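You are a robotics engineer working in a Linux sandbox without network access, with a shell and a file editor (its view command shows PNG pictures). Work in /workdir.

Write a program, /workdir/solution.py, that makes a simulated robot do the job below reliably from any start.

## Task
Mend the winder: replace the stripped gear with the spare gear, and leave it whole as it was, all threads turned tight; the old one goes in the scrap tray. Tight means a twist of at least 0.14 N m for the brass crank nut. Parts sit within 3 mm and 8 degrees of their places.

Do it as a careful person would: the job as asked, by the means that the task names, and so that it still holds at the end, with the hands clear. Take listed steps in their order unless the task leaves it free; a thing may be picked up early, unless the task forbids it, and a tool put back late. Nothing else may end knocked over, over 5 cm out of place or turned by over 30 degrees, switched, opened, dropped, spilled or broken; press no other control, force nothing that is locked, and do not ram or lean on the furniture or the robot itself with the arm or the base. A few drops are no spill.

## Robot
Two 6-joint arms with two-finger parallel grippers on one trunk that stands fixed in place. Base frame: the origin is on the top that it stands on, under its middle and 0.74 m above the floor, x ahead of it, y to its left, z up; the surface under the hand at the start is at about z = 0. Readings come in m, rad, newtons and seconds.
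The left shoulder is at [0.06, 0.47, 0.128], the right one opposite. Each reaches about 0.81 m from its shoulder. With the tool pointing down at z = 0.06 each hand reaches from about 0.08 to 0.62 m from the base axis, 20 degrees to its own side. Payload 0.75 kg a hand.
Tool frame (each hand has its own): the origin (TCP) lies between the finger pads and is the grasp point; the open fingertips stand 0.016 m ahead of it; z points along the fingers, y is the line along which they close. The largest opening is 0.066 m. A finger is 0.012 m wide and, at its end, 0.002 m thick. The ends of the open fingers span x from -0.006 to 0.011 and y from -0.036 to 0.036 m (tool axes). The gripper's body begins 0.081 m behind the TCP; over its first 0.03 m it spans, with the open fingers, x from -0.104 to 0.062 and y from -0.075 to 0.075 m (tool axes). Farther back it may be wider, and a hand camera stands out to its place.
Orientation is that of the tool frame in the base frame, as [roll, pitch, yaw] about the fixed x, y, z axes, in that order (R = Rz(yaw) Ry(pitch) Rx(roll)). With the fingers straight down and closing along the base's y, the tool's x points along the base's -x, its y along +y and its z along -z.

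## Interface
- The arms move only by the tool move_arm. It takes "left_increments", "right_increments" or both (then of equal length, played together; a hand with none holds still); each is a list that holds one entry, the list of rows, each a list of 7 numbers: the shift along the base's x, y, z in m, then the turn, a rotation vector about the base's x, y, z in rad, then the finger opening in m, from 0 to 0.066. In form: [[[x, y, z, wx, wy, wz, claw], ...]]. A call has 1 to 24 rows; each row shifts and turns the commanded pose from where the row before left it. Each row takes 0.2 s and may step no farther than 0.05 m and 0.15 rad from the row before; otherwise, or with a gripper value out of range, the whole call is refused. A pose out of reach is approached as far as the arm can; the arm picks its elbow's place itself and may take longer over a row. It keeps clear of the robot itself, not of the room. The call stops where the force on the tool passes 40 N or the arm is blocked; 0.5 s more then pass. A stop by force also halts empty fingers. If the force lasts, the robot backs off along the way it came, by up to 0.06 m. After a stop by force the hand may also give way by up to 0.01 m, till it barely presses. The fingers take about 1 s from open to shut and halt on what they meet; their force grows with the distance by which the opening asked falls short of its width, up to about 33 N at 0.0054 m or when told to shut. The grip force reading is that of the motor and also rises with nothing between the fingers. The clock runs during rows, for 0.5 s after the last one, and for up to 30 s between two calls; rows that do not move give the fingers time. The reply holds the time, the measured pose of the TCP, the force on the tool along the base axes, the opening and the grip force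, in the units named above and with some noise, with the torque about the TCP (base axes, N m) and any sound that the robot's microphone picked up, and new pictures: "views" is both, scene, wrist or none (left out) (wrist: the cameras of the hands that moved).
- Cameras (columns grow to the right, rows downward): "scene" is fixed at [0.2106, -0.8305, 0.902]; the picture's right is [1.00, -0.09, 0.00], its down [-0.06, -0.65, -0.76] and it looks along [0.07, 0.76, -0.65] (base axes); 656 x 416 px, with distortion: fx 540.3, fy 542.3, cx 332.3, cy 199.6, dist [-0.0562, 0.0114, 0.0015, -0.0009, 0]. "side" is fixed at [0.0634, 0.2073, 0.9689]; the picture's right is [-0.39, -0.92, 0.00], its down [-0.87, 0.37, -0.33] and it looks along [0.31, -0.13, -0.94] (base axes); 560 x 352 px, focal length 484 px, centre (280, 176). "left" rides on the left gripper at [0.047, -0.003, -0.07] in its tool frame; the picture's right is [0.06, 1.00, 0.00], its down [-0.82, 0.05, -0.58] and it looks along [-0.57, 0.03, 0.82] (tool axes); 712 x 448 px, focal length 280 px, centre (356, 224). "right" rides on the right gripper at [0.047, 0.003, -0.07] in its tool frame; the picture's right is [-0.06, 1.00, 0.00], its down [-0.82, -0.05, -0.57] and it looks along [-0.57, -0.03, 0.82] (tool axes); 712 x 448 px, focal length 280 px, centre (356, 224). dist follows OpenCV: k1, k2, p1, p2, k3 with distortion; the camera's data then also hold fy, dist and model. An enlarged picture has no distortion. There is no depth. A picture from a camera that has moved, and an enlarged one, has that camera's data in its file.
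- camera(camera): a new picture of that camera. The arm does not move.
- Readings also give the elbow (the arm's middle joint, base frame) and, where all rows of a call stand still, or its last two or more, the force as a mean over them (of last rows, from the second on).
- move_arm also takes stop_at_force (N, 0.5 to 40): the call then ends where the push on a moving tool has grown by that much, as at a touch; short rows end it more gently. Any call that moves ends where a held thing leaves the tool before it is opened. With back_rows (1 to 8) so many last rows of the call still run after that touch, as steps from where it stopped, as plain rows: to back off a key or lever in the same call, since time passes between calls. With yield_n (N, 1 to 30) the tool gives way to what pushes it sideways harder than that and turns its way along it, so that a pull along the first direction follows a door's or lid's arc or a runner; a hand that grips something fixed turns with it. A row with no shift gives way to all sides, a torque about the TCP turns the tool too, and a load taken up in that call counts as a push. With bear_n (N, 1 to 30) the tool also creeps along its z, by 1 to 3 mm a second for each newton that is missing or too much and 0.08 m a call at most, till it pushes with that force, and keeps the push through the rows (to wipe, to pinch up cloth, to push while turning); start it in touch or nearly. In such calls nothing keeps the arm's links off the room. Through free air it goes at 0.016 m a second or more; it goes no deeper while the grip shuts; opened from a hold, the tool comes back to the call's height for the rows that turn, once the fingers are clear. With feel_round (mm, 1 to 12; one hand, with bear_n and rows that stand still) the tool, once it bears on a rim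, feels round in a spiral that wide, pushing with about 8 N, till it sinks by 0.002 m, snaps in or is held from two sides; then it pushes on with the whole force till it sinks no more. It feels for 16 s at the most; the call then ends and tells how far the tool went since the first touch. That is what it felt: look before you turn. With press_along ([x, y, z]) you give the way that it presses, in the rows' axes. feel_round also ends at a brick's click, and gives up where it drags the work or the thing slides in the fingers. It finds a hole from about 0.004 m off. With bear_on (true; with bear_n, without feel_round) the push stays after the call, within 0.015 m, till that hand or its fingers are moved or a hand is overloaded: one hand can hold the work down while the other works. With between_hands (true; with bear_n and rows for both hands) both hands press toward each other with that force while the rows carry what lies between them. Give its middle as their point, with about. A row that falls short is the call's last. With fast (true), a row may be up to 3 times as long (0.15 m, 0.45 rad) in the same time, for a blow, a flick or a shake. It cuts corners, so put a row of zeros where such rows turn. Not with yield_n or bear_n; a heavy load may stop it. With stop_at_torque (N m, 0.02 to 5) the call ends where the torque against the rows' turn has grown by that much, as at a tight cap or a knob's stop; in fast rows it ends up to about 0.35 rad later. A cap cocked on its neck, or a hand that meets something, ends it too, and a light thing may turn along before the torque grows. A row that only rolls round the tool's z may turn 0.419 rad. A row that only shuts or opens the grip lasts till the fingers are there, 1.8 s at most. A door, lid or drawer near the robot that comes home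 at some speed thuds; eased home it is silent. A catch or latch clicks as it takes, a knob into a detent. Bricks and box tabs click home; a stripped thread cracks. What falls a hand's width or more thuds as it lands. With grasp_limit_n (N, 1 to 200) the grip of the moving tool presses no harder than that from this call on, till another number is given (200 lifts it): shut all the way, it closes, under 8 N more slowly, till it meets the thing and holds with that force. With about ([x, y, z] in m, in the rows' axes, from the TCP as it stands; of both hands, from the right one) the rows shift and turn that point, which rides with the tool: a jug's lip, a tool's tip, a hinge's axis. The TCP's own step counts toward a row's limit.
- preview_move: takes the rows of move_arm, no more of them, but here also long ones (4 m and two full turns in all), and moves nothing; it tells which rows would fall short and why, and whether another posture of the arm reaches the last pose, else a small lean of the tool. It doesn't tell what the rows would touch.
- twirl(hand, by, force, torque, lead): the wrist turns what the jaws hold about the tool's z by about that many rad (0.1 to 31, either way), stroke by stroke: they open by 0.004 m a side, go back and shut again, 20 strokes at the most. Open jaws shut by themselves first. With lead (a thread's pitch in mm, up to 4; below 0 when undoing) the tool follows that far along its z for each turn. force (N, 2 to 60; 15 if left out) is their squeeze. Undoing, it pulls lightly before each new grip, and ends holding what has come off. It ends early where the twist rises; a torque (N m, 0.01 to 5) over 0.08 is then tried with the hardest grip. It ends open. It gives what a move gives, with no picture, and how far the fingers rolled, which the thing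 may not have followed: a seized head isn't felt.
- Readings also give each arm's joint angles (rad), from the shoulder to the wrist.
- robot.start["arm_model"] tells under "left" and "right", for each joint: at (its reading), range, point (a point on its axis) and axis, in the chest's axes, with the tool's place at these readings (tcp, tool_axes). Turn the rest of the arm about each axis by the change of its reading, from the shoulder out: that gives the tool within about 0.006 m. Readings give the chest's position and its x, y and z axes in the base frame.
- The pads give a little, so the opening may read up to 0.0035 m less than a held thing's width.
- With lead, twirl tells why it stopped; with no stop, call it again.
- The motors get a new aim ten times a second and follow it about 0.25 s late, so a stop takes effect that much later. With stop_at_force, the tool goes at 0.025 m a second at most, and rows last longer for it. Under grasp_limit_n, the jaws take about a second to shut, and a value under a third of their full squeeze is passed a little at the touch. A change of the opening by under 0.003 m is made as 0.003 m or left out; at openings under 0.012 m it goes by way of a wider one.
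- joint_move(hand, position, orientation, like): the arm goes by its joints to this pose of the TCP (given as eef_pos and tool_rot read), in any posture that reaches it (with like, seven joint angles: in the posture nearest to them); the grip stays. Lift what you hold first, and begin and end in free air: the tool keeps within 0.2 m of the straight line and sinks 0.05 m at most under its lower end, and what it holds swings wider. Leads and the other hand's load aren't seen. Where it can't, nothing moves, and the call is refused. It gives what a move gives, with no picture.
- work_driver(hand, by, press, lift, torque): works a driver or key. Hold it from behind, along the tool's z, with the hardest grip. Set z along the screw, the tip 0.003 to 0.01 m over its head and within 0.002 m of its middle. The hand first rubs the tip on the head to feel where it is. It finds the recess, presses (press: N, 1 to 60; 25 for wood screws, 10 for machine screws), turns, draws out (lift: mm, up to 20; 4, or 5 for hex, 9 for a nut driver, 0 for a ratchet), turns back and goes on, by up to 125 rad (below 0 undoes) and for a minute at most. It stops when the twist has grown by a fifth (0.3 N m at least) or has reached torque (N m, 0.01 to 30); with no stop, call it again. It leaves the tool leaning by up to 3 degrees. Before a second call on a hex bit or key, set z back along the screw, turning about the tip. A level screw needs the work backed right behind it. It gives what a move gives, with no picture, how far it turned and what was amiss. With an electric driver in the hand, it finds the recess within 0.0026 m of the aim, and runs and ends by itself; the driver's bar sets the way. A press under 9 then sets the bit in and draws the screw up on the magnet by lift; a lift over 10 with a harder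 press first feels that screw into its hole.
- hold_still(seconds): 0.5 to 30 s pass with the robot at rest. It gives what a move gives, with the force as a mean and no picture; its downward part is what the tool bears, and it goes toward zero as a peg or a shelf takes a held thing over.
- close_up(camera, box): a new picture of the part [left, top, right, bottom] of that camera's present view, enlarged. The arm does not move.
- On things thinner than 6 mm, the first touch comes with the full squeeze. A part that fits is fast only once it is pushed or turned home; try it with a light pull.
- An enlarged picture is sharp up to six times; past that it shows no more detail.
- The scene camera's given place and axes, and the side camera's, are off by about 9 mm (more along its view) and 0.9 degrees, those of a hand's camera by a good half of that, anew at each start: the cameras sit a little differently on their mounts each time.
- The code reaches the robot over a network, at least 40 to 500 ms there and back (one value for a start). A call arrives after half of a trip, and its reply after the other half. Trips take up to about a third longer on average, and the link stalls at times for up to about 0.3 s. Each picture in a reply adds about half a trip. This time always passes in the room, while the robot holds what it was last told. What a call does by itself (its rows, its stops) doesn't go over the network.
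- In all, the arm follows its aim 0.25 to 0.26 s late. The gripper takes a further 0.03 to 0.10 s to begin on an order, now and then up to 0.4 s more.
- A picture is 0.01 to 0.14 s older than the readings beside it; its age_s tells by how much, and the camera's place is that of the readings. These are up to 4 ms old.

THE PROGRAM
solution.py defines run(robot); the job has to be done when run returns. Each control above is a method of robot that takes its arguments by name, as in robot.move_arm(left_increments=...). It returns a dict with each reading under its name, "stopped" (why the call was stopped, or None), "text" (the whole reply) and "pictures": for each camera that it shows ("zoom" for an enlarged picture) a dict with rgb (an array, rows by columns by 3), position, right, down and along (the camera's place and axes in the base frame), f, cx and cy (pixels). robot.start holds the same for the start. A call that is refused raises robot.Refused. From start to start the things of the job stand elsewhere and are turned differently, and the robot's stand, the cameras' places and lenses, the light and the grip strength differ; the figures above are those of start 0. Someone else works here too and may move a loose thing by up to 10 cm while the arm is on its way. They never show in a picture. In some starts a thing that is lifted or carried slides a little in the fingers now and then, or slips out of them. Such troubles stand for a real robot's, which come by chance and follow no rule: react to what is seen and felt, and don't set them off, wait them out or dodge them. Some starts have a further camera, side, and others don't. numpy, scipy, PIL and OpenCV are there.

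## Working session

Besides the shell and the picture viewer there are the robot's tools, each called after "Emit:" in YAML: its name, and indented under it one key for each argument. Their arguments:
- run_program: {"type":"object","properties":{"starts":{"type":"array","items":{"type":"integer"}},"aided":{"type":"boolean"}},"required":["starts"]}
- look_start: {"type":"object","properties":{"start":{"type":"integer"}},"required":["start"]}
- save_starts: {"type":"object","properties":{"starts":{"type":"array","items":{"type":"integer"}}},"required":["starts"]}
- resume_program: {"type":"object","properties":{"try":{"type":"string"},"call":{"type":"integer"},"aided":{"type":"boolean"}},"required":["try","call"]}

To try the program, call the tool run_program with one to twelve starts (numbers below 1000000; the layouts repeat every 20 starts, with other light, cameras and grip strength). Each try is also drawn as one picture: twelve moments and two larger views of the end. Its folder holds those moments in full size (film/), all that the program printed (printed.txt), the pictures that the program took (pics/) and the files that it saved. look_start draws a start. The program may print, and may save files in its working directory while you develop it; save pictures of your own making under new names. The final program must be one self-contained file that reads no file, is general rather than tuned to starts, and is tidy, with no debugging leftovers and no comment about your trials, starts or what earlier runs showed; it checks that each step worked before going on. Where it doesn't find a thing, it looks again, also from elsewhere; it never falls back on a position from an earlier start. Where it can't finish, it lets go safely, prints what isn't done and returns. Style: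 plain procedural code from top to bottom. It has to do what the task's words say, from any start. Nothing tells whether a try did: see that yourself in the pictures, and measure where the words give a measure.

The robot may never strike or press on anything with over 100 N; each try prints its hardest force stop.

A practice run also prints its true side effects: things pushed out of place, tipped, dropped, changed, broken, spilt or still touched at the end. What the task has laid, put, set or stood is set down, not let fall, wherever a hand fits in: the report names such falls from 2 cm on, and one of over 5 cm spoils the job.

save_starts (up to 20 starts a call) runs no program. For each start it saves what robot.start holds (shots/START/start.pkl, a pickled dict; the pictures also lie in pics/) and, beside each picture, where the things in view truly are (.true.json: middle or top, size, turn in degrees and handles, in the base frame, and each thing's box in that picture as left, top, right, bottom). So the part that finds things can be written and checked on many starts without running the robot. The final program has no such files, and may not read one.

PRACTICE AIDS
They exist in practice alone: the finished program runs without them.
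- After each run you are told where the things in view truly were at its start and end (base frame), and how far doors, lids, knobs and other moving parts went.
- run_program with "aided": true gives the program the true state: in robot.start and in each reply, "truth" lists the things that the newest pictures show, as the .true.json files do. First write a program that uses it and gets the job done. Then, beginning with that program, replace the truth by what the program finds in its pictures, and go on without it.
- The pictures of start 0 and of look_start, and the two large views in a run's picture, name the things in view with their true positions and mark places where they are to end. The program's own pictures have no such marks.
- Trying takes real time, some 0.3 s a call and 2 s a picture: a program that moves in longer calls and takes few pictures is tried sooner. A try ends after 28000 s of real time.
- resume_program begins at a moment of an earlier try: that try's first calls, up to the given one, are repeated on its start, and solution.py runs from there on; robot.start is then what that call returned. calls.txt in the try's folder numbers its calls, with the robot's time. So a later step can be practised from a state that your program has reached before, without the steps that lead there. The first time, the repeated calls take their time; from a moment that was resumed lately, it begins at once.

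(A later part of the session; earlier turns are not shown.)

```bash
cd /workdir/dev; cat p6_handle.py
```

```text
from p5_room import *
#---8<---

# ---------------------------------------------------------------- finding a part however it lies

FREE = np.array([0.01] * 3 + [0.3] * 3)


def unlike(colours, others):
    """How far colours lie apart, light and shade counting little."""
    r, g, b = np.moveaxis(np.log((colours + 25.0) / (others + 25.0)), -1, 0)
    return np.sqrt((r - g) ** 2 + (b - g) ** 2 + 0.018 * (r + g + b) ** 2)


def evidence(view, item, others, pixels):
    """How much better each solid's colour suits each pixel than its surroundings' does, and how deep one sees there."""
    width = min(int(2.5 * bounds(item)[1] * view.f / view.T[2, 3]), 120)
    seen, around = sample(view.soft, pixels), sample(cv2.medianBlur(view.rgb, 2 * width + 1), pixels)
    shown, depth = cast(view, others, pixels)
    unknown = np.where(depth < 9, 0.8, 0.4) * ~is_mat(seen)
    plain = np.minimum(np.minimum(unlike(seen, around), unlike(seen, palette_of(others)[shown])), unknown)
    own = unlike(seen, palette_of([item])[:-1, None])
    clear = (depth + 0.025) * (inside(view, pixels) & ~behind_fingers(view, pixels))
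    return np.maximum((plain - own) / (plain + own + 0.05), -0.3), clear


def likely_places(views, item, others, points, chances):
    """Those of a grid of points where the views agree best that something has the part's colours."""
    total, count, size = 0, 2, bounds(item)[1]
    for view in views:
        rows, columns = np.mgrid[:view.rgb.shape[0]:2, :view.rgb.shape[1]:2]
        votes, clear = evidence(view, item, others, np.column_stack([columns.ravel(), rows.ravel()]))
        votes, pixels = np.maximum(votes[0], 0.4 * votes.max(0)), project(view, points)
        i = np.ravel_multi_index(np.rint(pixels.T[::-1] / 2).astype(int), rows.shape, 'clip').T
        shown = inside(view, pixels) & (apply(inv(view.T), points)[..., 2] < clear[i])
        total, count = total + shown * votes[i], count + shown
    score, places = chances * gaussian_filter(np.maximum(total / count, 0), min(size / 0.015, 3), mode='constant'), []
    for _ in range(3):
        places.append(points.reshape(-1, 3)[np.argmax(score)])
        note('  place', (places[-1] * 1e3).round(), score.max().round(3))  #DEV
        score[np.linalg.norm(points[..., :2] - places[-1][:2], axis=-1) < 1.5 * size] = 0
    return places


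def aloft(points, floor):
    """How far the lowest of the points lies over a map of heights."""
    return np.min(points[:, 2] - floor[cells_of(points)])


def patches_round(views, item, others, place):
    """For each view, a grid of pixels round the place, with the evidence for the part there."""
    patches = []
    for view in views:
        half = view.f * (bounds(item)[1] + 0.015) / norm(place - view.T[:3, 3])
        pixels = project(view, place) + half * (np.mgrid[:30, :30].reshape(2, -1).T / 14.5 - 1)
        patches.append((view, pixels, *evidence(view, item, others, pixels)))
    return patches


def colour_score(item, patches):
    """How many pixels of its own colours the part covers, less those of other colours."""
    score = 0
    for view, pixels, votes, clear in patches:
        shown, depth = cast(view, [item], pixels)
        score += votes[shown % len(votes), np.arange(len(shown))] @ (depth < np.minimum(clear, 9))
    return score


def likely_poses(item, patches, place, floor):
    """Poses near the place in which the part's colours suit the patches best, and the best one's score."""
    def tried(T):
        item.T = T @ upright(*-middle)
        return Record(T=T, score=colour_score(item, patches) + 1e4 * min(aloft(apply(item.T, points), floor), 0))

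    (middle, size), points, chance = bounds(item), part_points(item), np.random.default_rng(0)
    trials = [tried(pose(rot, place + chance.normal(size=3) * size / 6)) for rot in Rotation.random(800, 0).as_matrix()]
    for count, stride in ((50, 1.0), (20, 0.8), (12, 0.5), (8, 0.25)):
        trials = sorted(trials, key=lambda trial: -trial.score)[:count]
        for i in list(range(count)) * 40:
            step = chance.normal(size=6) * stride * np.repeat([size / 6, 0.3], 3) * (chance.random(6) < 0.6)
            trials[i] = max(trials[i], tried(moved(trials[i].T, step)), key=lambda trial: trial.score)
    note('  poses', [(round(t.score), mm(t.T)) for t in sorted(trials, key=lambda trial: -trial.score)[:3]])  #DEV
    return [trial.T @ upright(*-middle) for trial in trials], max(trial.score for trial in trials)


def best_fit(views, item, others, poses, slack, within, doubt=lambda: 0):
    """Fit the part from each of these poses and keep the best fit; gives its share of edges, less the doubt."""
    fits = []
    for item.T in poses:
        share = fit_shape(views, [item], others, slack, within)
        fits.append((share - doubt(), item.T))
    note('  fits', [(round(float(s), 2), mm(T)) for s, T in sorted(fits, key=lambda fit: -fit[0])[:3]])  #DEV
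    share, item.T = max(fits, key=lambda fit: fit[0])
    return share


def fit_any_way(views, item, others, poses, doubt):
    """Fit the part from these poses, and the best one again flipped and turned about its stem."""
    pivot, knob, within = part_points(item).mean(0), item.stems[0].point, max(0.005, bounds(item)[1] / 7)
    flips = [pose(rot, pivot - rot @ pivot) for rot in turn(np.pi * np.eye(4, 3))]
    spins = [upright(*knob, yaw) @ upright(*-knob) for yaw in ROUND[1:]]
    best_fit(views, item, others, [T @ flip for T in poses for flip in flips[::3]], FREE, within, doubt)
    return best_fit(views, item, others, [item.T @ change for change in flips + spins], FREE, 0.005, doubt)


def fit_at(shop, item, views, place, guesses):
    """Fit the part to close views of the place; a pose is in doubt where it is sunk, aloft or wrong in colour."""
    def doubt():
        points = apply(item.T, part_points(item))
        return (np.interp(aloft(points, floor), [-0.006, -0.0015], [0.5, 0])
                + np.interp(aloft(points, tops), [0.0015, 0.004], [0, 0.15])
                + max(min(score, 60) - colour_score(item, patches), 0) / 300)

    others = standing(shop, [item])
    tops = np.maximum(shop.ground, heights_of(others))
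    floor = np.maximum(shop.ground, cv2.erode(tops, np.ones((7, 7))))
    patches = patches_round(views[::2], item, others + [shop.scrap], place)
    (poses, score), level = likely_poses(item, patches, place, floor), floor[cells_of(place)]
    if level > TRAY_FLOOR:
        poses += [upright(*place[:2], level, yaw) @ upright(-item.stems[0].point[0]) for yaw in ROUND[::2]]
    return fit_any_way(views, item, others, guesses + poses, doubt)


# ---------------------------------------------------------------- finding things

HOVER = 0.045
PADS_MIDDLE = 0.003
UNSEEN = 0.3
SEEN = 0.45
SURE = 0.62
ASKEW = 0.12
TOPPLED = 0.5
HOPELESS = 200
NEAR = np.array([0.001, 0.001, 1e-5, 1e-5, 1e-5, 0.005])
LOOSE = np.array([0.01, 0.01, 0.004, 0.03, 0.03, 0.3])
FIXED = np.full(6, 1e-6)
SLIDING = np.array([0.004, 0.0005, 0.004, 0.02, 0.12, 0.03])


def on_winder(shop):
    return [item for item in shop.items if item.place == 'winder']


def in_the_way(shop, arm, but):
    """The things that may hide these from the hand's camera."""
    return standing(shop, but) + [item for item in [arm.held] if item is not None and all(item is not b for b in but)]


def look_closely(arm, item):
    view, (middle, size) = look(arm), bounds(item)
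    return [view] if size > 0.067 else [view, enlarge(arm, view, apply(item.T, middle), size + 0.008)]


def nearest_arm(arms, point):
    return min(arms, key=lambda arm: span(arm, fingers_down(point, 0.0)))


def survey(shop, turned=0.0):
    """Views of the whole bench from above, each empty hand taking its own side."""
    views, lookouts = [], ((0.3, 0.42, 0.0), (0.42, 0.2, 0.0), (0.3, 0.1, -0.8), (0.18, 0.14, -0.8), (0.21, 0.32, 0.0))
    for arm in [arm for arm in shop.arms if arm.held is None]:
        side, arm.claw = side_of(arm), WIDE
        for x, y, heading in lookouts:
            travel(shop, arm, fingers_down([x, y * side, 0.25], (heading + turned) * side))
            views.append(look(arm))
    return views


def look_around(shop, point, size=None):
    """Views of the point from three sides, by the nearest empty hand; with a size, an enlarged one follows each."""
    arm = nearest_arm([arm for arm in shop.arms if arm.held is None], point)
    arm.claw, views = WIDE, []
    for heading in bearing(arm, upright(*point)) + np.array([-1.2, 0, 1.2]):
        outward = (apply(upright(*point, heading), [-0.07, 0, 0]) - arm.points[1]) * [1, 1, 0]
        place = arm.points[1] + np.clip(norm(outward), 0.24, 0.5) * unit(outward)
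        travel(shop, arm, fingers_down([*place[:2], 0.2], heading))
        views.append(look(arm))
        views += [enlarge(arm, views[-1], point, size)] if size else []
    return views


def levels_of(item):
    """The heights at which a thing can stand: on the mat, in a tray, on the winder or on its seat."""
    return {0.0, 0.005, 0.016, 0.026, 0.036, item.seat[2, 3]} if hasattr(item, 'seat') else {0.0}


def fit_resting(views, group, others, within=0.006):
    """Fit the group to the views; it is taken to stand upright on a known level unless that is plainly wrong."""
    lead = group[0]
    share = fit_shape(views, group, others, LOOSE, within)
    level = min(levels_of(lead), key=lambda z: abs(z - lead.T[2, 3]))
    note('  free', lead.name, round(share, 2), mm(lead.T))  #DEV
    if abs(level - lead.T[2, 3]) < 0.003 and tilt_of(lead.T) < 0.07:
        shift_group(group, upright(*lead.T[:2, 3], level, yaw_of(lead.T)))
        share = fit_shape(views, group, others, RESTING, 0.002)
    return share


def find_part(shop, item, views, near, radius):
    """Look closely at the likeliest places for a part, which may lie in any pose; tells whether it was found."""
    others, (middle, size), was, seat = standing(shop, [item]), bounds(item), item.T, seat_of(shop, item)
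    on_shank = [raised(seat, height) for height in np.linspace(0, item.entries[0], 3)]
    guesses = [(best_fit(views, item, others, on_shank, FREE, 0.006), item.T)]
    item.T = upright(0, 0, TRAY_FLOOR / 2, yaw_of(was))
    guesses.append((find_shape(views, [item], others, near, radius), item.T))
    note('  upright', [(round(s, 2), mm(T)) for s, T in guesses])  #DEV
    places = [apply(T, middle) for share, T in sorted(guesses, key=lambda guess: -guess[0]) if share > SEEN]
    points = BENCH[:, :, None] + np.outer(np.arange(0.004, 0.11, CELL), UP)
    chances = 1 / (1 + (shop.obstacles / 0.03) ** 2) / (1 + np.sum((BENCH - near)[..., :2] ** 2, -1) / radius ** 2)
    for place in places + likely_places(views, item, others + [shop.scrap], points, chances[..., None]):
        close = look_around(shop, place, size + 0.02)
        if fit_at(shop, item, close, place, [T for _, T in guesses] + on_shank + [was]) > SURE:
            if item is shop.cone and tilt_of(item.T) < ASKEW:
                item.T = item.T @ upright(yaw=yaw_of(was) - yaw_of(item.T))
            fit_resting(close, [item], others, 0.002)
            off = gap(item.T, seat)
            mounted = norm(off[:2]) < 0.008 and off[2] < item.entries[0] + 0.002 and tilt_of(item.T) < ASKEW
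            item.place = 'winder' if mounted else 'bench'
            return True
    return False


def look_for(shop, lead):
    """Find a thing that is not where it was: near that place first, then all over the bench."""
    group, was = on_winder(shop) if lead is shop.base else [lead], lead.T.copy()
    near = apply(was, bounds(lead)[0])
    views = look_around(shop, near)
    for attempt, radius in enumerate((0.14, 0.3, 0.5)):
        views += survey(shop, 0.5 * attempt - 0.5) if attempt else []
        note('look_for', lead.name, attempt, mm(was))  #DEV
        if hasattr(lead, 'seat'):
            found = find_part(shop, lead, views, near, radius)
        else:
            found = find_shape(views, group, standing(shop, group), near, radius) > SEEN
        if found:
            return
        shift_group(group, was)
    raise Failed(f'the {lead.name} cannot be found')


def sight(shop, arm, group, views, slack=None, within=0.006):
    """Measure where the group stands; where it is not seen there, it has to be looked for."""
    lead, was, others = group[0], group[0].T.copy(), in_the_way(shop, arm, group)
    if slack is None:
        share = fit_resting(views, group, others, within)
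    else:
        share = fit_shape(views, group, others, slack, within)
    note('sight', lead.name, round(share, 2), views[0].exact, mm(lead.T), 'd', mm(gap(lead.T, was)))  #DEV
    if share < SEEN:
        shift_group(group, was)
        shop.lost = lead
        raise Mishap(f'the {lead.name} is not where it was')


def sight_winder(shop, arm, view, slack):
    """Measure where the winder stands, and then its cover and its base each by itself, as the cover has play."""
    sight(shop, arm, on_winder(shop), [view], slack)
    for item in (shop.cover, shop.base) if shop.cover.place == 'winder' else ():
        fit_shape([view], [item], in_the_way(shop, arm, [item]), NEAR, 0.003)
    note('    apart', mm(shop.base.T), mm(inv(shop.base.T) @ shop.cover.T), mm(inv(shop.base.T) @ shop.large.T))  #DEV


def sight_part(shop, arm, item):
    views = look_closely(arm, item)
    if item.place == 'winder':
        sight_winder(shop, arm, views[0], RESTING)
    on_thread = item is shop.nut and item.place == 'winder'
    sight(shop, arm, [item], views, LOOSE * [1, 1, 1, 0.01, 0.01, 0.01] if on_thread else None)


# ---------------------------------------------------------------- taking and putting

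def seat_of(shop, item):
    """The part's pose on the winder; the cone and the crank take the turn of their square shanks."""
    carrier = {'cone': shop.pinion, 'crank': shop.large}.get(item.name, shop.base)
    return upright(*(shop.base.T @ item.seat)[:3, 3], yaw_of(carrier.T))


def grasp_of(item, heading, ahead=0.0015):
    """The grip pose in the part's frame, the part lying this far from the last joint's axis toward the pads' middle."""
    return fingers_down(item.grasp + apply(upright(yaw=heading), [ahead, 0, 0]), heading)


def stem_grasps(item, stem):
    """Grasps across a stem, with their costs and widths; the hand should point from the part's top and bite deep."""
    leans = np.outer(np.arange(stem.leans[0], stem.leans[1] + 0.01, 0.07), [1, -1]).ravel()
    bites = np.array([-0.002, 0.001, 0.004])
    hands = np.array([fingers_down(np.zeros(3), 0.0, lean) @ upright(-PADS_MIDDLE, 0, bite)
                      for lean in leans for bite in bites])
    grasps = np.vstack([upright(*stem.point, heading) @ hands for heading in stem.headings])
    costs = np.tile(np.subtract.outer(6 * np.abs(leans), 400 * bites).ravel(), len(stem.headings))
    _, aslant, rising, _ = (item.T @ grasps)[:, 2].T
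    usable = (rising < -0.66) & (np.abs(aslant) < 0.7)
    return grasps[usable], (5 + costs + 30 * np.abs(aslant))[usable], np.full(usable.sum(), stem.width)


def best_grasp(shop, arm, item):
    """The grasp that suits the part where it lies and, if it fits in one turn only, on its seat.

    A part that has toppled or is hemmed in is taken by a stem, and a grasp that has failed is shunned."""
    grasps = np.array([grasp_of(item, heading) for heading in item.headings])
    room, widths = room_around(shop, [item]), np.full(len(grasps), item.width)
    costs = awkwardness(arm, room, seat_of(shop, item) @ grasps, item.opening) * (item.symmetry > np.pi)
    costs += HOPELESS * (tilt_of(item.T) > TOPPLED) - costs.min()
    if item.place == 'bench':
        choices = [(grasps, costs, widths)] + [stem_grasps(item, stem) for stem in item.stems]
        grasps, costs, widths = map(np.concatenate, zip(*choices))
        costs += 10 * collisions(room_around(shop, [item], lowest=0.03), item.T @ grasps, item.opening)
        for failed in item.failed:
            apart = (item.T @ grasps - failed)[:, :3] / [0.6, 0.6, 0.6, 0.01]
            costs += 6 * np.exp(-np.sum(apart ** 2, (1, 2)))
    costs += awkwardness(arm, room, item.T @ grasps, item.opening)
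    best = np.argmin(costs)
    return Record(T=grasps[best], cost=costs[best], width=widths[best])


def taker_of(shop, arm, item):
    """The hand to pick the part up: this one, unless the other one gets at it much better."""
    point = apply(item.T, item.grasp)
    able = [hand for hand in shop.arms if reaches(hand, point)] or [nearest_arm(shop.arms, point)]
    return min(able, key=lambda hand: best_grasp(shop, hand, item).cost + 8 * (hand is not arm))


def approach(shop, arm, item, grasp):
    """Bring the open fingers round the part, measuring on the way where it is."""
    def short_by(distance):
        return item.T @ grasp @ upright(z=-distance)

    arm.claw = item.opening
    for _ in range(3):
        travel(shop, arm, short_by(HOVER))
        sight_part(shop, arm, item)
        if norm(gap(short_by(HOVER), grip_pose(arm))[:2]) < 0.012:
            break
    move(arm, short_by(HOVER - 0.012), 0.01, dwell=0, relax=False, learn=False)
    move(arm, short_by(0.001), 0.008)
    settle(arm, short_by(0))


def cover_is_lifted(shop, arm):
    """Whether the cover has come up with a part that should have slid off its shank."""
    cover, was = shop.cover, shop.cover.T
    share = fit_shape([look(arm)], [cover], in_the_way(shop, arm, [cover]), LOOSE, 0.008)
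    change, cover.T = gap(cover.T, was), was
    note('cover lifted?', round(share, 2), mm(change))  #DEV
    return share < 0.35 or change[2] > 0.004 or norm(change[3:5]) > 0.06


def pick_up(shop, arm, item, width):
    """Take the part that lies between the open fingers, and lift it straight off what it sits on."""
    set_fingers(arm, 0.0)
    note('width', item.name, round(arm.opening * 1e3, 1))  #DEV
    if abs(arm.opening - width) > min(0.003, 0.7 * width):
        raise Mishap(f'the fingers have missed the {item.name}')
    views, stood = look_closely(arm, item), item.T
    share = fit_resting(views, [item], standing(shop, [item]), 0.004)
    note('in fingers', item.name, round(share, 2), mm(gap(item.T, stood)))  #DEV
    if share < UNSEEN:
        item.T, shop.lost = stood, item
        raise Mishap(f'what the fingers hold is not the {item.name}')
    stood = item.T if share > SEEN else stood
    mounted, start = item.place == 'winder', grip_pose(arm)
    arm.held, arm.hold, arm.width, item.place = item, inv(views[0].T @ arm.grip) @ stood, arm.opening, 'hand'
    note('hold', item.name, mm(arm.hold))  #DEV
    move(arm, raised(start, 0.02 + mounted * item.entries[0]), 0.005)
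    note('lifted', item.name, mm(gap(grip_pose(arm), start)), round(arm.opening * 1e3, 1))  #DEV
    if mounted and shop.cover.place == 'winder' and cover_is_lifted(shop, arm):
        move(arm, start, 0.004, learn=False)
        dip(arm)
        let_go(arm, 'winder', stood)
        raise Mishap(f'the {item.name} has stuck')


def check_hold(shop, arm):
    """Look at the part in the hand, and follow it if it has slid or swung between the pads."""
    item = arm.held
    views = look_closely(arm, item)
    grip, was = views[0].T @ arm.grip, item.T.copy()
    spread = np.kron(np.eye(2), grip[:3, :3]) * SLIDING
    spread[:3, 3:] = np.cross(spread[3:, 3:].T, was[:3, 3] - grip[:3, 3]).T
    unmoved = fit_shape(views, [item], standing(shop), FIXED)
    swings = (0, -0.25, 0.25, -0.5, 0.5, -0.8, 0.8)
    slides = [(0, 0)] if unmoved > SURE else itertools.product((0, 0.004, 0.008), swings)
    poses = [grip @ pose(turn([0, swung, 0]), UP * slid) @ arm.hold for slid, swung in slides]
    share = best_fit(views, item, standing(shop), poses, spread @ spread.T, 0.006)
    note('check_hold', item.name, round(unmoved, 2), round(share, 2), views[0].exact, mm(gap(inv(grip) @ item.T, arm.hold)))  #DEV
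    if share > max(SEEN, unmoved + 0.1):
        arm.hold = inv(grip) @ item.T
    item.T = grip @ arm.hold
    if norm(gap(item.T, was)[3:]) > ASKEW:
        raise Mishap(f'the {item.name} has swung in the fingers')
    return views


def height_over(arm, goal):
    return (grip_pose(arm) @ arm.hold)[2, 3] - goal[2, 3]


def press_down(arm, angle=0.022):
    for _ in range(5):
        if not dip(arm, angle):
            return


def let_go(arm, place, spot):
    item, arm.held = arm.held, None
    item.T, item.place = spot, place
    set_fingers(arm, item.opening)
    move(arm, grip_pose(arm) @ upright(z=-HOVER), 0.008)


def set_down(shop, arm, spot):
    """Lower the held part to the spot till it stands, and let go."""
    item = arm.held
    travel(shop, arm, raised(spot, 0.02) @ inv(arm.hold))
    check_hold(shop, arm)
    move(arm, over(arm, spot @ inv(arm.hold), 0.004), 0.005)
    note('set_down', item.name, mm(spot), round(height_over(arm, spot) * 1e3, 1))  #DEV
    press_down(arm)
    note(' stands', round(height_over(arm, spot) * 1e3, 1))  #DEV
    stands = grip_pose(arm) @ arm.hold
    let_go(arm, 'bench', stands if tilt_of(spot) > ASKEW else upright(*stands[:2, 3], spot[2, 3], yaw_of(stands)))


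def best_lie(arm):
    """The held part's pose on the mat: as nearly upright as the hand can lean for it, or else squarely on its side."""
    lies = np.array([fingers_down(np.zeros(3), 0.0, lean) @ arm.hold for lean in np.arange(-1.0, 1.001, 0.005)])
    lies[:, 2, 3] -= apply_each(lies, part_points(arm.held))[..., 2].min(1)
    lacking = np.maximum(0.001 - headroom(lies @ inv(arm.hold), hand_points(arm.held.opening)), 0)
    tilts = np.arccos(np.clip(lies[:, 2, 2], -1, 1))
    lie = lies[np.argmin(np.where(tilts < 0.9, tilts, 1 + np.abs(tilts - np.pi / 2)) + 500 * lacking)]
    return lie if tilt_of(lie) > ASKEW else np.eye(4)


def park(shop, arm, item):
    spot = free_spot(shop, arm, item, arm.hold, lie=best_lie(arm))
    set_down(shop, arm, spot)
    shop.reserved.pop(item.name, None)
    shop.lost = item if tilt_of(spot) > ASKEW else None


def pass_on(shop, arm, item):
    set_down(shop, arm, free_spot(shop, arm, item, arm.hold, other_arm(shop, arm)))


def easiest_turn(shop, arm, spot):
    """Of the turns in which the held part fits the spot, the one that suits the arm best."""
    spots = [spot @ upright(yaw=yaw) for yaw in np.arange(0, 6.2, arm.held.symmetry)]
    return spots[easiest(arm, room_around(shop), [T @ inv(arm.hold) for T in spots], arm.held.opening)]


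def put_in_scrap(shop, arm, item):
    spot = easiest_turn(shop, arm, raised(shop.scrap.T, 0.004))
    travel(shop, arm, raised(spot, 0.07) @ inv(arm.hold))
    sight(shop, arm, [shop.scrap], [look(arm)], RESTING, 0.012)
    set_down(shop, arm, pose(spot[:3, :3], shop.scrap.T[:3, 3] + 0.004 * UP))
    sight_part(shop, arm, item)
    if norm(gap(item.T, shop.scrap.T)[:2]) > 0.025:
        raise Mishap('the stripped gear is not in the scrap tray')


def lower_onto(arm, seat, wiggle):
    """Lower the held part over each pin or shank in turn and press it down; tells whether nothing was in its way."""
    for height in arm.held.entries:
        start = over(arm, raised(seat, height) @ inv(arm.hold), 0.003)
        move(arm, raised(start, 0.001), 0.006)
        settle(arm, start, 0.0005, 0.008)
        note(' entry', mm(inv(seat) @ grip_pose(arm) @ arm.hold))  #DEV
        going = True
        while height_over(arm, seat) > max(height - 0.004, 0.0018):
            if not going:
                note(' blocked', mm(inv(seat) @ grip_pose(arm) @ arm.hold))  #DEV
                return False
            going = dip(arm) or dip(arm, wiggle=wiggle)
        note(' in', mm(inv(seat) @ grip_pose(arm) @ arm.hold))  #DEV
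    if height_over(arm, seat) > 0.004:
        move(arm, over(arm, seat @ inv(arm.hold), 0.002), 0.003, learn=False)
        note(' down', mm(inv(seat) @ grip_pose(arm) @ arm.hold))  #DEV
    press_down(arm, 0.028)
    note(' pressed', mm(inv(seat) @ grip_pose(arm) @ arm.hold))  #DEV
    return True


def fit_on(shop, arm, item):
    """Put the held part on its seat, trying a little to each side where it does not go on."""
    turned = inv(seat_of(shop, item)) @ easiest_turn(shop, arm, seat_of(shop, item))
    above = upright(z=item.entries[0] + 0.02)
    lookout = upright(0.11, 0, 0.09) if item is shop.cover else above
    for x, y, yaw in ((0, 0, 0), (0, 0, 0), (1, 0, 1), (-1, 0, -1), (0, 1, 2), (0, -1, -2), (0, 0, 3)):
        travel(shop, arm, seat_of(shop, item) @ turned @ lookout @ inv(arm.hold))
        sight_winder(shop, arm, check_hold(shop, arm)[0], NEAR)
        seat = seat_of(shop, item) @ turned @ upright(0.001 * x, 0.001 * y, 0, 0.25 * yaw * (item is shop.cone))
        if lookout is not above:
            travel(shop, arm, seat @ above @ inv(arm.hold))
            check_hold(shop, arm)
        if lower_onto(arm, seat, 0.015 if item is shop.cover else 0.12):
            check_hold(shop, arm)
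            note('seated?', item.name, mm(inv(seat) @ item.T))  #DEV
            if item.T[2, 3] - seat[2, 3] < 0.003:
                break
        move(arm, seat @ above @ inv(arm.hold), 0.004)
    else:
        park(shop, arm, item)
        raise Mishap(f'the {item.name} does not go on')
    let_go(arm, 'winder', upright(*item.T[:2, 3], seat[2, 3], yaw_of(item.T)))
    sight_part(shop, arm, item)
    miss = gap(item.T, seat_of(shop, item))
    note('after', item.name, mm(miss))  #DEV
    if norm(miss[:3]) > 0.0028 or tilt_of(item.T) > 0.07:
        raise Mishap(f'the {item.name} is not on its seat')


def back_off(shop, arm):
    """Open a hand that holds nothing, and take it up out of the way."""
    item = arm.held
    if has_dropped(arm):
        item.T, item.place, arm.held, shop.lost = grip_pose(arm) @ arm.hold, None, None, item
    if grip_pose(arm)[2, 3] < 0.16:
        if arm.held is None and arm.claw == 0:
            set_fingers(arm, arm.opening + 0.012)
        move(arm, raised(grip_pose(arm), HOVER), 0.008)


def recover(shop):
    for arm in shop.arms:
        back_off(shop, arm)
    if shop.lost is not None:
        look_for(shop, shop.lost)
        shop.lost = None


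def map_anew(shop):
    """Map the bench again, as the blue tray or some other thing may have been moved."""
    views, was = survey(shop), shop.tray.T
    if find_shape(views, [shop.tray], standing(shop), (0.3, 0.0), 0.5) < SURE:
        shop.tray.T = was
    note('map anew', mm(was), mm(shop.tray.T))  #DEV
    map_bench(shop, views)


def persist(shop, step, *args):
    """Do a step, and after a mishap do it anew."""
    for attempt in range(13):
        try:
            if attempt:
                recover(shop)
            if attempt in (3, 6, 9) and all(arm.held is None for arm in shop.arms):
                map_anew(shop)
            return step(shop, *args)
        except Mishap as mishap:
            print(f'{mishap}; trying again')
            note('MISHAP', mishap)  #DEV
    raise Failed('it has gone wrong too often')


def carry(shop, arm, item, put):
    """Fetch the part and put it away with this hand; the other hand passes it over where it lies out of reach."""
    if arm.held is None:
        helper = other_arm(shop, arm)
        if helper.held is item or taker_of(shop, arm, item) is helper:
            persist(shop, carry, helper, item, pass_on)
        grasp = best_grasp(shop, arm, item)
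        note('grasp', arm.name, item.name, round(grasp.cost, 1), mm(grasp.T), mm(item.T @ grasp.T))  #DEV
        if grasp.cost > HOPELESS:
            raise Failed(f'the {item.name} cannot be taken as it lies')
        item.failed.append(item.T @ grasp.T)
        approach(shop, arm, item, grasp.T)
        pick_up(shop, arm, item, grasp.width)
        item.failed.clear()
    if tilt_of(arm.hold) < np.pi - ASKEW or norm(apply(arm.hold, item.grasp)) > 0.02:
        park(shop, arm, item)
        raise Mishap(f'the {item.name} lay askew in the fingers')
    put(shop, arm, item)
```

```bash
cd /workdir/dev; cat p5_room.py p7_job.py
```

```text
from p4_parts import *
#---8<---

# ---------------------------------------------------------------- room on the bench
# The bench is a map of cells. What is not bare mat, the blue tray's floor or a known thing counts as an
# obstacle: a low one where it is small, and one that rises steeply where it is large. The map ends in walls.

CELL = 0.005
BENCH = np.stack(np.broadcast_arrays(np.arange(-0.1, 0.75, CELL)[:, None], np.arange(-0.8, 0.8, CELL), 0.0), -1)
TRAY_FLOOR = 0.005
LEVEL = 0.01
TALL = 0.27


def cells_of(points):
    """The row and the column of the cell under each point."""
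    cells = np.rint((points[..., :2] - BENCH[0, 0, :2]) / CELL).astype(int)
    return tuple(np.moveaxis(np.clip(cells, 0, np.array(BENCH.shape[:2]) - 1), -1, 0))


def shadow(points):
    """The cells under the hull of these points."""
    hull = cv2.convexHull(np.column_stack(cells_of(points)[::-1]).astype(np.int32))
    return cv2.fillConvexPoly(np.zeros(BENCH.shape[:2], np.uint8), hull, 1) > 0


def distance_from(mask):
    return cv2.distanceTransform((~mask).astype(np.uint8), cv2.DIST_L2, 5) * CELL


def heights_of(things):
    heights = np.zeros(BENCH.shape[:2])
    for item in things:
        for solid in item.solids:
            points = apply(item.T, rims(solid))
            heights = np.maximum(heights, shadow(points) * points[:, 2].max())
    return heights


def map_bench(shop, views):
    clear = np.zeros(BENCH.shape[:2], bool)
    for view in views:
        pixels = project(view, BENCH)
        clear |= inside(view, pixels) & ~behind_fingers(view, pixels) & is_mat(sample(view.soft, pixels))
    clear = distance_from(distance_from(~clear) > CELL) < 1.5 * CELL
    clear |= distance_from(heights_of(standing(shop)) > 0) < 2.5 * CELL
    clear = distance_from(distance_from(clear) > CELL) > CELL
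    tray = heights_of([shop.tray]) > 0 if shop.tray.place else np.zeros_like(clear)
    large = distance_from(distance_from(clear | tray) > 0.075) < 0.075
    shop.obstacles = np.where(clear, 0, np.minimum(0.028 + 2 * distance_from(~large), TALL))
    shop.obstacles[tray] = np.where(distance_from(~tray) > 0.02, 0, 0.013)[tray]
    shop.obstacles[-1], shop.obstacles[:, [0, -1]] = TALL, TALL
    shop.ground = tray * TRAY_FLOOR


def standing(shop, but=()):
    """The winder and those parts that are known to stand somewhere."""
    return [item for item in shop.items if item.place in ('winder', 'bench') and all(item is not b for b in but)]


def room_around(shop, but=(), also=(), lowest=0.0):
    """For each level and cell, how far off the nearest obstacle is; unknown things count from the lowest height on."""
    things = standing(shop, but) + list(also) + [shop.scrap] * (shop.scrap.place is not None)
    heights, room = np.maximum(shop.obstacles * (shop.obstacles > lowest), heights_of(things)), []
    for z in np.arange(0, 0.4, LEVEL):
        beside = np.minimum(distance_from(heights > z + 0.002), 1.0)
        room.append(np.minimum(beside, room[-1] + LEVEL) if room else beside)
    return np.array(room, np.float32)


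def clearance(room, poses, points):
    """How far each point lies from an obstacle, in each pose."""
    world = apply_each(poses, points)
    return room[(np.clip(world[..., 2] / LEVEL + 0.25, 0, len(room) - 1).astype(int), *cells_of(world))]


def hand_points(opening):
    """Points on the fingers, the camera and the gripper's body, in the grip frame."""
    points = [[x, side * y, -h] for h in (0, 0.02, 0.04, 0.06, 0.08) for x in (-0.002 - 0.36 * h, 0.008 + 0.2 * h)
              for y in {opening / 2, opening / 2 + 0.45 * h} for side in (-1, 1)]
    points += [[x, y, -0.078] for x in (0.035, 0.06) for y in (-0.02, 0, 0.02)]
    points += [[x, y, -0.097] for x in np.linspace(-0.104, 0.062, 8) for y in np.linspace(-0.075, 0.075, 7)]
    points += [[x, y, z] for x in (-0.104, 0.062) for y in (-0.075, 0, 0.075) for z in (-0.14, -0.18)]
    return np.array(points)


def collisions(room, poses, opening):
    """For each grip pose, whether the fingertips would touch something, plus whether the rest of the hand would."""
    points = hand_points(opening)
    touching, tips = clearance(room, poses, points) < 0.003, points[:, 2] > -0.03
    return np.sum([touching[:, tips].any(1), touching[:, ~tips].any(1)], 0)


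def headroom(poses, points):
    """How far the points stay over the mat in each grip pose, those far up the hand keeping a margin."""
    return (apply_each(poses, points)[..., 2] + 0.1 * np.minimum(points[:, 2], 0)).min(1)


def wrist_bend(arm, poses):
    """The angle between the forearm and the fingers in each grip pose."""
    out = unit(poses[:, :3, 3] - WRIST * poses[:, :3, 2] - arm.points[1])
    stretch = np.minimum(span(arm, poses) / (2 * LINK), 1)[:, None]
    forearm = stretch * out - np.sqrt(1 - stretch ** 2) * unit(UP - out[:, 2:] * out)
    return np.arccos(np.clip(np.sum(forearm * poses[:, :3, 2], 1), -1, 1))


def awkwardness(arm, room, poses, opening, sweep=0.0):
    """How badly each grip pose suits the arm, for nearness to obstacles and to the ends of its reach.

    The wrist of a leaning hand keeps off tall surroundings, which may be walls."""
    crowding = np.exp(-clearance(room, poses, hand_points(opening)) / 0.012)
    off_walls = room[int(TALL / LEVEL) - 1][cells_of(poses[:, :3, 3] - WRIST * poses[:, :3, 2])]
    radius = np.linalg.norm(poses[:, :2, 3] - arm.points[1][:2], axis=1)
    turned, stretch = np.abs(twist(arm, poses)) + sweep, span(arm, poses)
    excess = [20 * (turned - 2.7), 50 * (stretch - 0.565), 400 * (stretch - LONGEST), 30 * (0.22 - radius),
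              20 * (np.abs(wrist_bend(arm, poses) - 1.35) - 0.65), 600 * (1 + poses[:, 2, 2]) * (0.16 - off_walls),
              3000 * (0.001 - headroom(poses, hand_points(opening)))]
    return 3 * crowding.max(1) + 0.3 * crowding.sum(1) + 0.05 * turned + np.maximum(excess, 0).sum(0)


def easiest(arm, room, poses, opening, sweep=0.0):
    return int(np.argmin(awkwardness(arm, room, np.array(poses), opening, sweep)))


def reaches(arm, point):
    return span(arm, fingers_down(point, 0.0)) < LONGEST - 0.008


def free_spot(shop, arm, item, hold, taker=None, lie=np.eye(4)):
    """A pose in which to set the part down: on the blue tray or out of the way, or within the taker's reach.

    A part that is to lie on its side will next be taken from the opposite side."""
    room = room_around(shop, [item], [spot for name, spot in shop.reserved.items() if name != item.name and not taker])
    points = BENCH[::3, ::3].reshape(-1, 3)
    points = points + UP * shop.ground[cells_of(points)][:, None]
    points = points[(np.linalg.norm(points - arm.points[1], axis=1) < 0.6) & (room[0][cells_of(points)] > 0.02)]
    poses = np.tile([upright(yaw=yaw) for yaw in ROUND], (len(points), 1, 1))
    poses[:, :3, 3] = np.repeat(points, len(ROUND), axis=0)
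    grips = poses @ lie @ inv(hold)
    margin = clearance(room, poses, apply(lie, part_points(item)) * [1, 1, 0]).min(1)
    if not np.any(margin > 0.012):
        raise Failed(f'there is no room to set the {item.name} down')
    cost = awkwardness(arm, room, grips, item.opening) + 50 * (margin <= 0.012)
    cost += 2 * np.exp(-margin / (0.015 + 0.03 * tilt_of(lie)))
    if tilt_of(lie) > 1:
        opposite = pose(turn(np.pi * UP) @ (lie @ inv(hold))[:3, :3], apply(lie, item.stems[0].point))
        cost += awkwardness(arm, room, poses @ opposite, item.opening)
    if taker:
        cost += 60 * np.maximum(span(taker, grips) - 0.555, 0) + 2 * span(taker, grips) + span(arm, grips)
    else:
        cost += 8 * np.maximum(span(arm, grips) - 0.46, 0) - (poses[:, 2, 3] > 0)
        cost += 2 * np.linalg.norm(poses[:, :2, 3] - shop.base.T[:2, 3], axis=1)
    return poses[np.argmin(cost)] @ lie


def reserve(shop, arm, item, taker=None):
    spot = thing(item.name, item.solids)
    spot.T = free_spot(shop, arm, item, inv(fingers_down(item.grasp, item.headings[0])), taker)
    shop.reserved[item.name] = spot


def other_arm(shop, arm):
    return shop.arms[shop.arms[0] is arm]


def cross_over(shop, arm, goal):
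    """Up, across and down to the goal, no higher than it takes to clear what is on the bench."""
    here, room, points = grip_pose(arm), room_around(shop), hand_points(arm.claw if arm.held is None else arm.opening)
    if arm.held is not None:
        points = np.vstack([points, apply(arm.hold, part_points(arm.held))])
    line = line_of_poses(arm, here, goal, 0.01)
    for height in np.arange(max(here[2, 3], goal[2, 3]), 0.4, 0.01):
        line[:, 2, 3] = height
        if clearance(room, line, points).min() > 0.017 and headroom(line, points).min() > 0.008:
            break
    if height > here[2, 3] + 0.004:
        move(arm, raised(here, height - here[2, 3]), 0.02, dwell=0, relax=False, learn=False)
    if height > goal[2, 3] + 0.004:
        move(arm, line[-1], 0.035)
    move(arm, goal, 0.035 if height <= goal[2, 3] + 0.004 else 0.02)


def side_of(arm):
    return np.sign(arm.points[1][1])


def withdraw(shop, arm):
    """Take the hand up and out to its own side."""
    rest = fingers_down([0.25, 0.45 * side_of(arm), 0.25], 0.0)
    if norm(gap(rest, grip_pose(arm))[:3]) > 0.03:
        cross_over(shop, arm, rest)
    if norm(gap(rest, grip_pose(arm))[:3]) > 0.06:
        raise Mishap(f'the {arm.name} hand has not got out of the way')


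def travel(shop, arm, goal):
    """Take the hand to the goal, once the other one is out of the way."""
    withdraw(shop, other_arm(shop, arm))
    cross_over(shop, arm, goal)
from p6_handle import *
#---8<---

# ---------------------------------------------------------------- the nut
# The crank's knob leaves the fingers a quarter of a turn, so the nut is turned in strokes. Where it turns hard,
# the strokes are short and the nut lies in the middle of the pads, so that it cannot roll out of them.

SWEEP = 0.81
SHORT = 0.45
THREAD = 0.0078
STROKE = 0.00125 * SWEEP / np.pi
TIGHT = 0.18


def nut_heading(shop, arm, way):
    """The hand's heading, in the nut's frame, at which a stroke begins; way is 1 to undo and -1 to tighten."""
    nut = shop.nut
    nut.T = upright(*nut.T[:3, 3], yaw_of(shop.crank.T))
    poses = [nut.T @ grasp_of(nut, heading) for heading in (0.0, np.pi)]
    return np.pi * easiest(arm, room_around(shop, [nut]), poses, nut.opening, SWEEP) - way * SWEEP


def nut_height(shop):
    """How far the nut stands over the crank."""
    return shop.nut.T[2, 3] - shop.nut.seat[2, 3] + THREAD


def stroke(arm, nut, angle, **options):
    """Shut, turn, open and turn back; gives the twist at which the turn was stopped, or else 0."""
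    start = arm.command
    send(arm, [start], [0.0])
    if abs(arm.opening - nut.width) > 0.003:
        raise Mishap('the fingers have missed the nut')
    reply = send(arm, [start @ upright(yaw=-angle)], **options)
    note('  stroke', round(angle, 2), reply[arm.name + '_moment'][2], round(arm.opening * 1e3, 1), round(arm.q[5], 3), bool(reply['stopped']))  #DEV
    send(arm, [start @ upright(yaw=yaw_of(inv(start) @ arm.command)), start], [nut.opening] * 2)
    return abs(reply[arm.name + '_moment'][2]) if reply['stopped'] else 0.0


def undo_nut(shop, arm):
    nut, heading = shop.nut, nut_heading(shop, arm, 1)
    approach(shop, arm, nut, grasp_of(nut, heading, PADS_MIDDLE))
    sight_part(shop, arm, nut)
    first = nut_height(shop)
    for _ in range(14):
        if nut_height(shop) < first + 0.0007:
            settle(arm, nut.T @ grasp_of(nut, heading, PADS_MIDDLE))
            for _ in range(2):
                stroke(arm, nut, SHORT)
            sight_part(shop, arm, nut)
            settle(arm, nut.T @ grasp_of(nut, heading))
        needed = max(2, int((THREAD - nut_height(shop)) / STROKE) + 4)
        for _ in range(min(needed, 6)):
            stroke(arm, nut, 2 * SWEEP)
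        sight_part(shop, arm, nut)
        note('nut height', round(nut_height(shop) * 1e3, 2))  #DEV
        settle(arm, nut.T @ grasp_of(nut, heading))
        if needed <= 6 and nut_height(shop) > THREAD - 0.0015:
            return
    raise Failed('the nut does not come undone')


def tighten_nut(shop, arm):
    nut, heading = shop.nut, nut_heading(shop, arm, -1)
    approach(shop, arm, nut, grasp_of(nut, heading))
    for _ in range(14):
        seated = any(stroke(arm, nut, -2 * SWEEP, stop_at_torque=0.1) for _ in range(5))
        sight_part(shop, arm, nut)
        note('nut height', round(nut_height(shop) * 1e3, 2))  #DEV
        if seated and nut_height(shop) < 0.0015:
            settle(arm, nut.T @ grasp_of(nut, heading, PADS_MIDDLE))
            twists = [stroke(arm, nut, -SHORT, stop_at_torque=TIGHT) for _ in range(3)]
            if np.count_nonzero(twists) >= 2:
                print(f'The nut has withstood a twist of {max(twists):.2f} N m.')
                return
        settle(arm, nut.T @ grasp_of(nut, heading))
    raise Failed('the nut does not come tight')


# ---------------------------------------------------------------- the job

def make_shop(robot):
    shop, mat = make_things(), Record(phase=None)
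    shop.arms = [make_arm(robot, name, mat) for name in ('left', 'right')]
    shop.items = [shop.base, shop.large, shop.pinion, shop.old, shop.spare, shop.cover, shop.cone, shop.crank, shop.nut]
    for item in shop.items[1:]:
        item.T = item.seat.copy()
    shop.nut.T, shop.spare.T = raised(shop.nut.seat, -THREAD), upright(z=TRAY_FLOOR)
    shop.reserved, shop.lost = {}, None
    shop.obstacles, shop.ground = np.zeros((2,) + BENCH.shape[:2])
    shop.views = calibrate_hands(shop.arms)
    return shop


def take_stock(shop):
    """Find the winder, the spare gear and the trays, and map the room on the bench."""
    for arm in sorted(shop.arms, key=lambda arm: -side_of(arm) * grip_pose(arm)[1, 3]):
        withdraw(shop, arm)
    winder = [item for item in shop.items if item is not shop.spare]
    for turned, enough in ((0.0, SURE), (0.5, (SURE + SEEN) / 2), (-0.5, SEEN)):
        shop.views += survey(shop, turned)
        if min([find_fingers(arm, [view for view in shop.views if view.grip is arm.grip]) for arm in shop.arms]) < 0.6:
            raise Mishap('the fingers cannot be made out in the pictures')
        for group in (winder, [shop.scrap], [shop.spare], [shop.tray]):
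            if group[0].place is None:
                share = find_shape(shop.views, group, standing(shop), (0.3, 0.0), 0.5)
                note('found', group[0].name, round(share, 2), mm(group[0].T))  #DEV
                for item in group if share > enough else []:
                    item.place = 'winder' if group is winder else 'bench'
        missing = [item.name for item in (shop.base, shop.scrap, shop.spare) if item.place is None]
        if not missing:
            return map_bench(shop, shop.views)
    raise Failed(f'the {missing[0]} cannot be found')


def plan_room(shop, arm):
    """Keep room free for passing the gears between the hands, and for the large parts."""
    if not all(reaches(arm, item.T[:3, 3]) for item in (shop.spare, shop.scrap)):
        reserve(shop, arm, shop.spare, other_arm(shop, arm))
    reserve(shop, arm, shop.cover)
    reserve(shop, arm, shop.cone)


def measure_shank(shop, arm, gear):
    """Look from beside the gear's square shank how it is turned."""
    top = apply(gear.T, [0, 0, 0.05])
    heading = bearing(arm, gear.T)
    travel(shop, arm, fingers_down(top + apply(upright(yaw=heading), [0.01, 0, 0.035]), heading))
    view = look(arm)
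    sight_winder(shop, arm, view, RESTING)
    views, was, fits = [view, enlarge(arm, view, top, 0.025)], gear.T.copy(), []
    for yaw in (0, -0.5, 0.5):
        gear.T = was @ upright(yaw=yaw)
        share = fit_shape(views, [gear], standing(shop, [gear]), np.array([0.001] * 2 + [1e-5] * 3 + [0.3]), 0.003)
        fits.append((share, yaw_of(gear.T) - yaw_of(was)))
    note('shank', gear.name, [(round(s, 2), round(np.degrees(y), 1)) for s, y in fits])  #DEV
    share, yaw = max(fits)
    gear.T = was @ upright(yaw=wrap(yaw, np.pi / 2)) if share > SURE else was


def remove_nut(shop, arm):
    if shop.nut.place == 'winder':
        undo_nut(shop, arm)
        pick_up(shop, arm, shop.nut, shop.nut.width)
    carry(shop, arm, shop.nut, park)


def scrap_gear(shop, arm):
    carry(shop, arm if reaches(arm, shop.scrap.T[:3, 3]) else other_arm(shop, arm), shop.old, put_in_scrap)


def mount(shop, arm, item):
    if arm.held is None and item.place == 'bench' and (item is shop.cone or item is shop.crank):
        measure_shank(shop, arm, shop.pinion if item is shop.cone else shop.large)
    carry(shop, arm, item, fit_on)


def steps_of(shop):
    arm, covering = nearest_arm(shop.arms, shop.base.T[:3, 3]), (shop.crank, shop.cone, shop.cover)
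    return ([('take the nut off', remove_nut, arm)]
            + [(f'take the {item.name} off', carry, arm, item, park) for item in covering]
            + [('put the stripped gear in the scrap tray', scrap_gear, arm)]
            + [(f'fit the {item.name}', mount, arm, item) for item in (shop.spare, *covering[::-1], shop.nut)]
            + [('tighten the nut', tighten_nut, arm)])


def clear_hand(shop, arm):
    back_off(shop, arm)
    if arm.held is not None:
        park(shop, arm, arm.held)
    withdraw(shop, arm)


def run(robot):
    shop, steps = make_shop(robot), [('mend the winder',)]
    try:
        persist(shop, take_stock)
        steps = steps_of(shop)
        plan_room(shop, nearest_arm(shop.arms, shop.base.T[:3, 3]))
        while steps:
            checkpoint(shop, steps[0][0])  #DEV
            persist(shop, *steps[0][1:])
            steps.pop(0)
        print('The winder is mended, and the stripped gear is in the scrap tray.')
    except (Failed, robot.Refused) as trouble:
        print(f'Stopping, because {trouble}. Not done: {", ".join(step[0] for step in steps)}.')
        note('FAILED', trouble, traceback.format_exc()[-900:])  #DEV
    shop.lost = None
    for arm in shop.arms:
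        try:
            persist(shop, clear_hand, arm)
        except (Failed, robot.Refused) as trouble:
            print(f'The {arm.name} hand is not clear, because {trouble}.')
```

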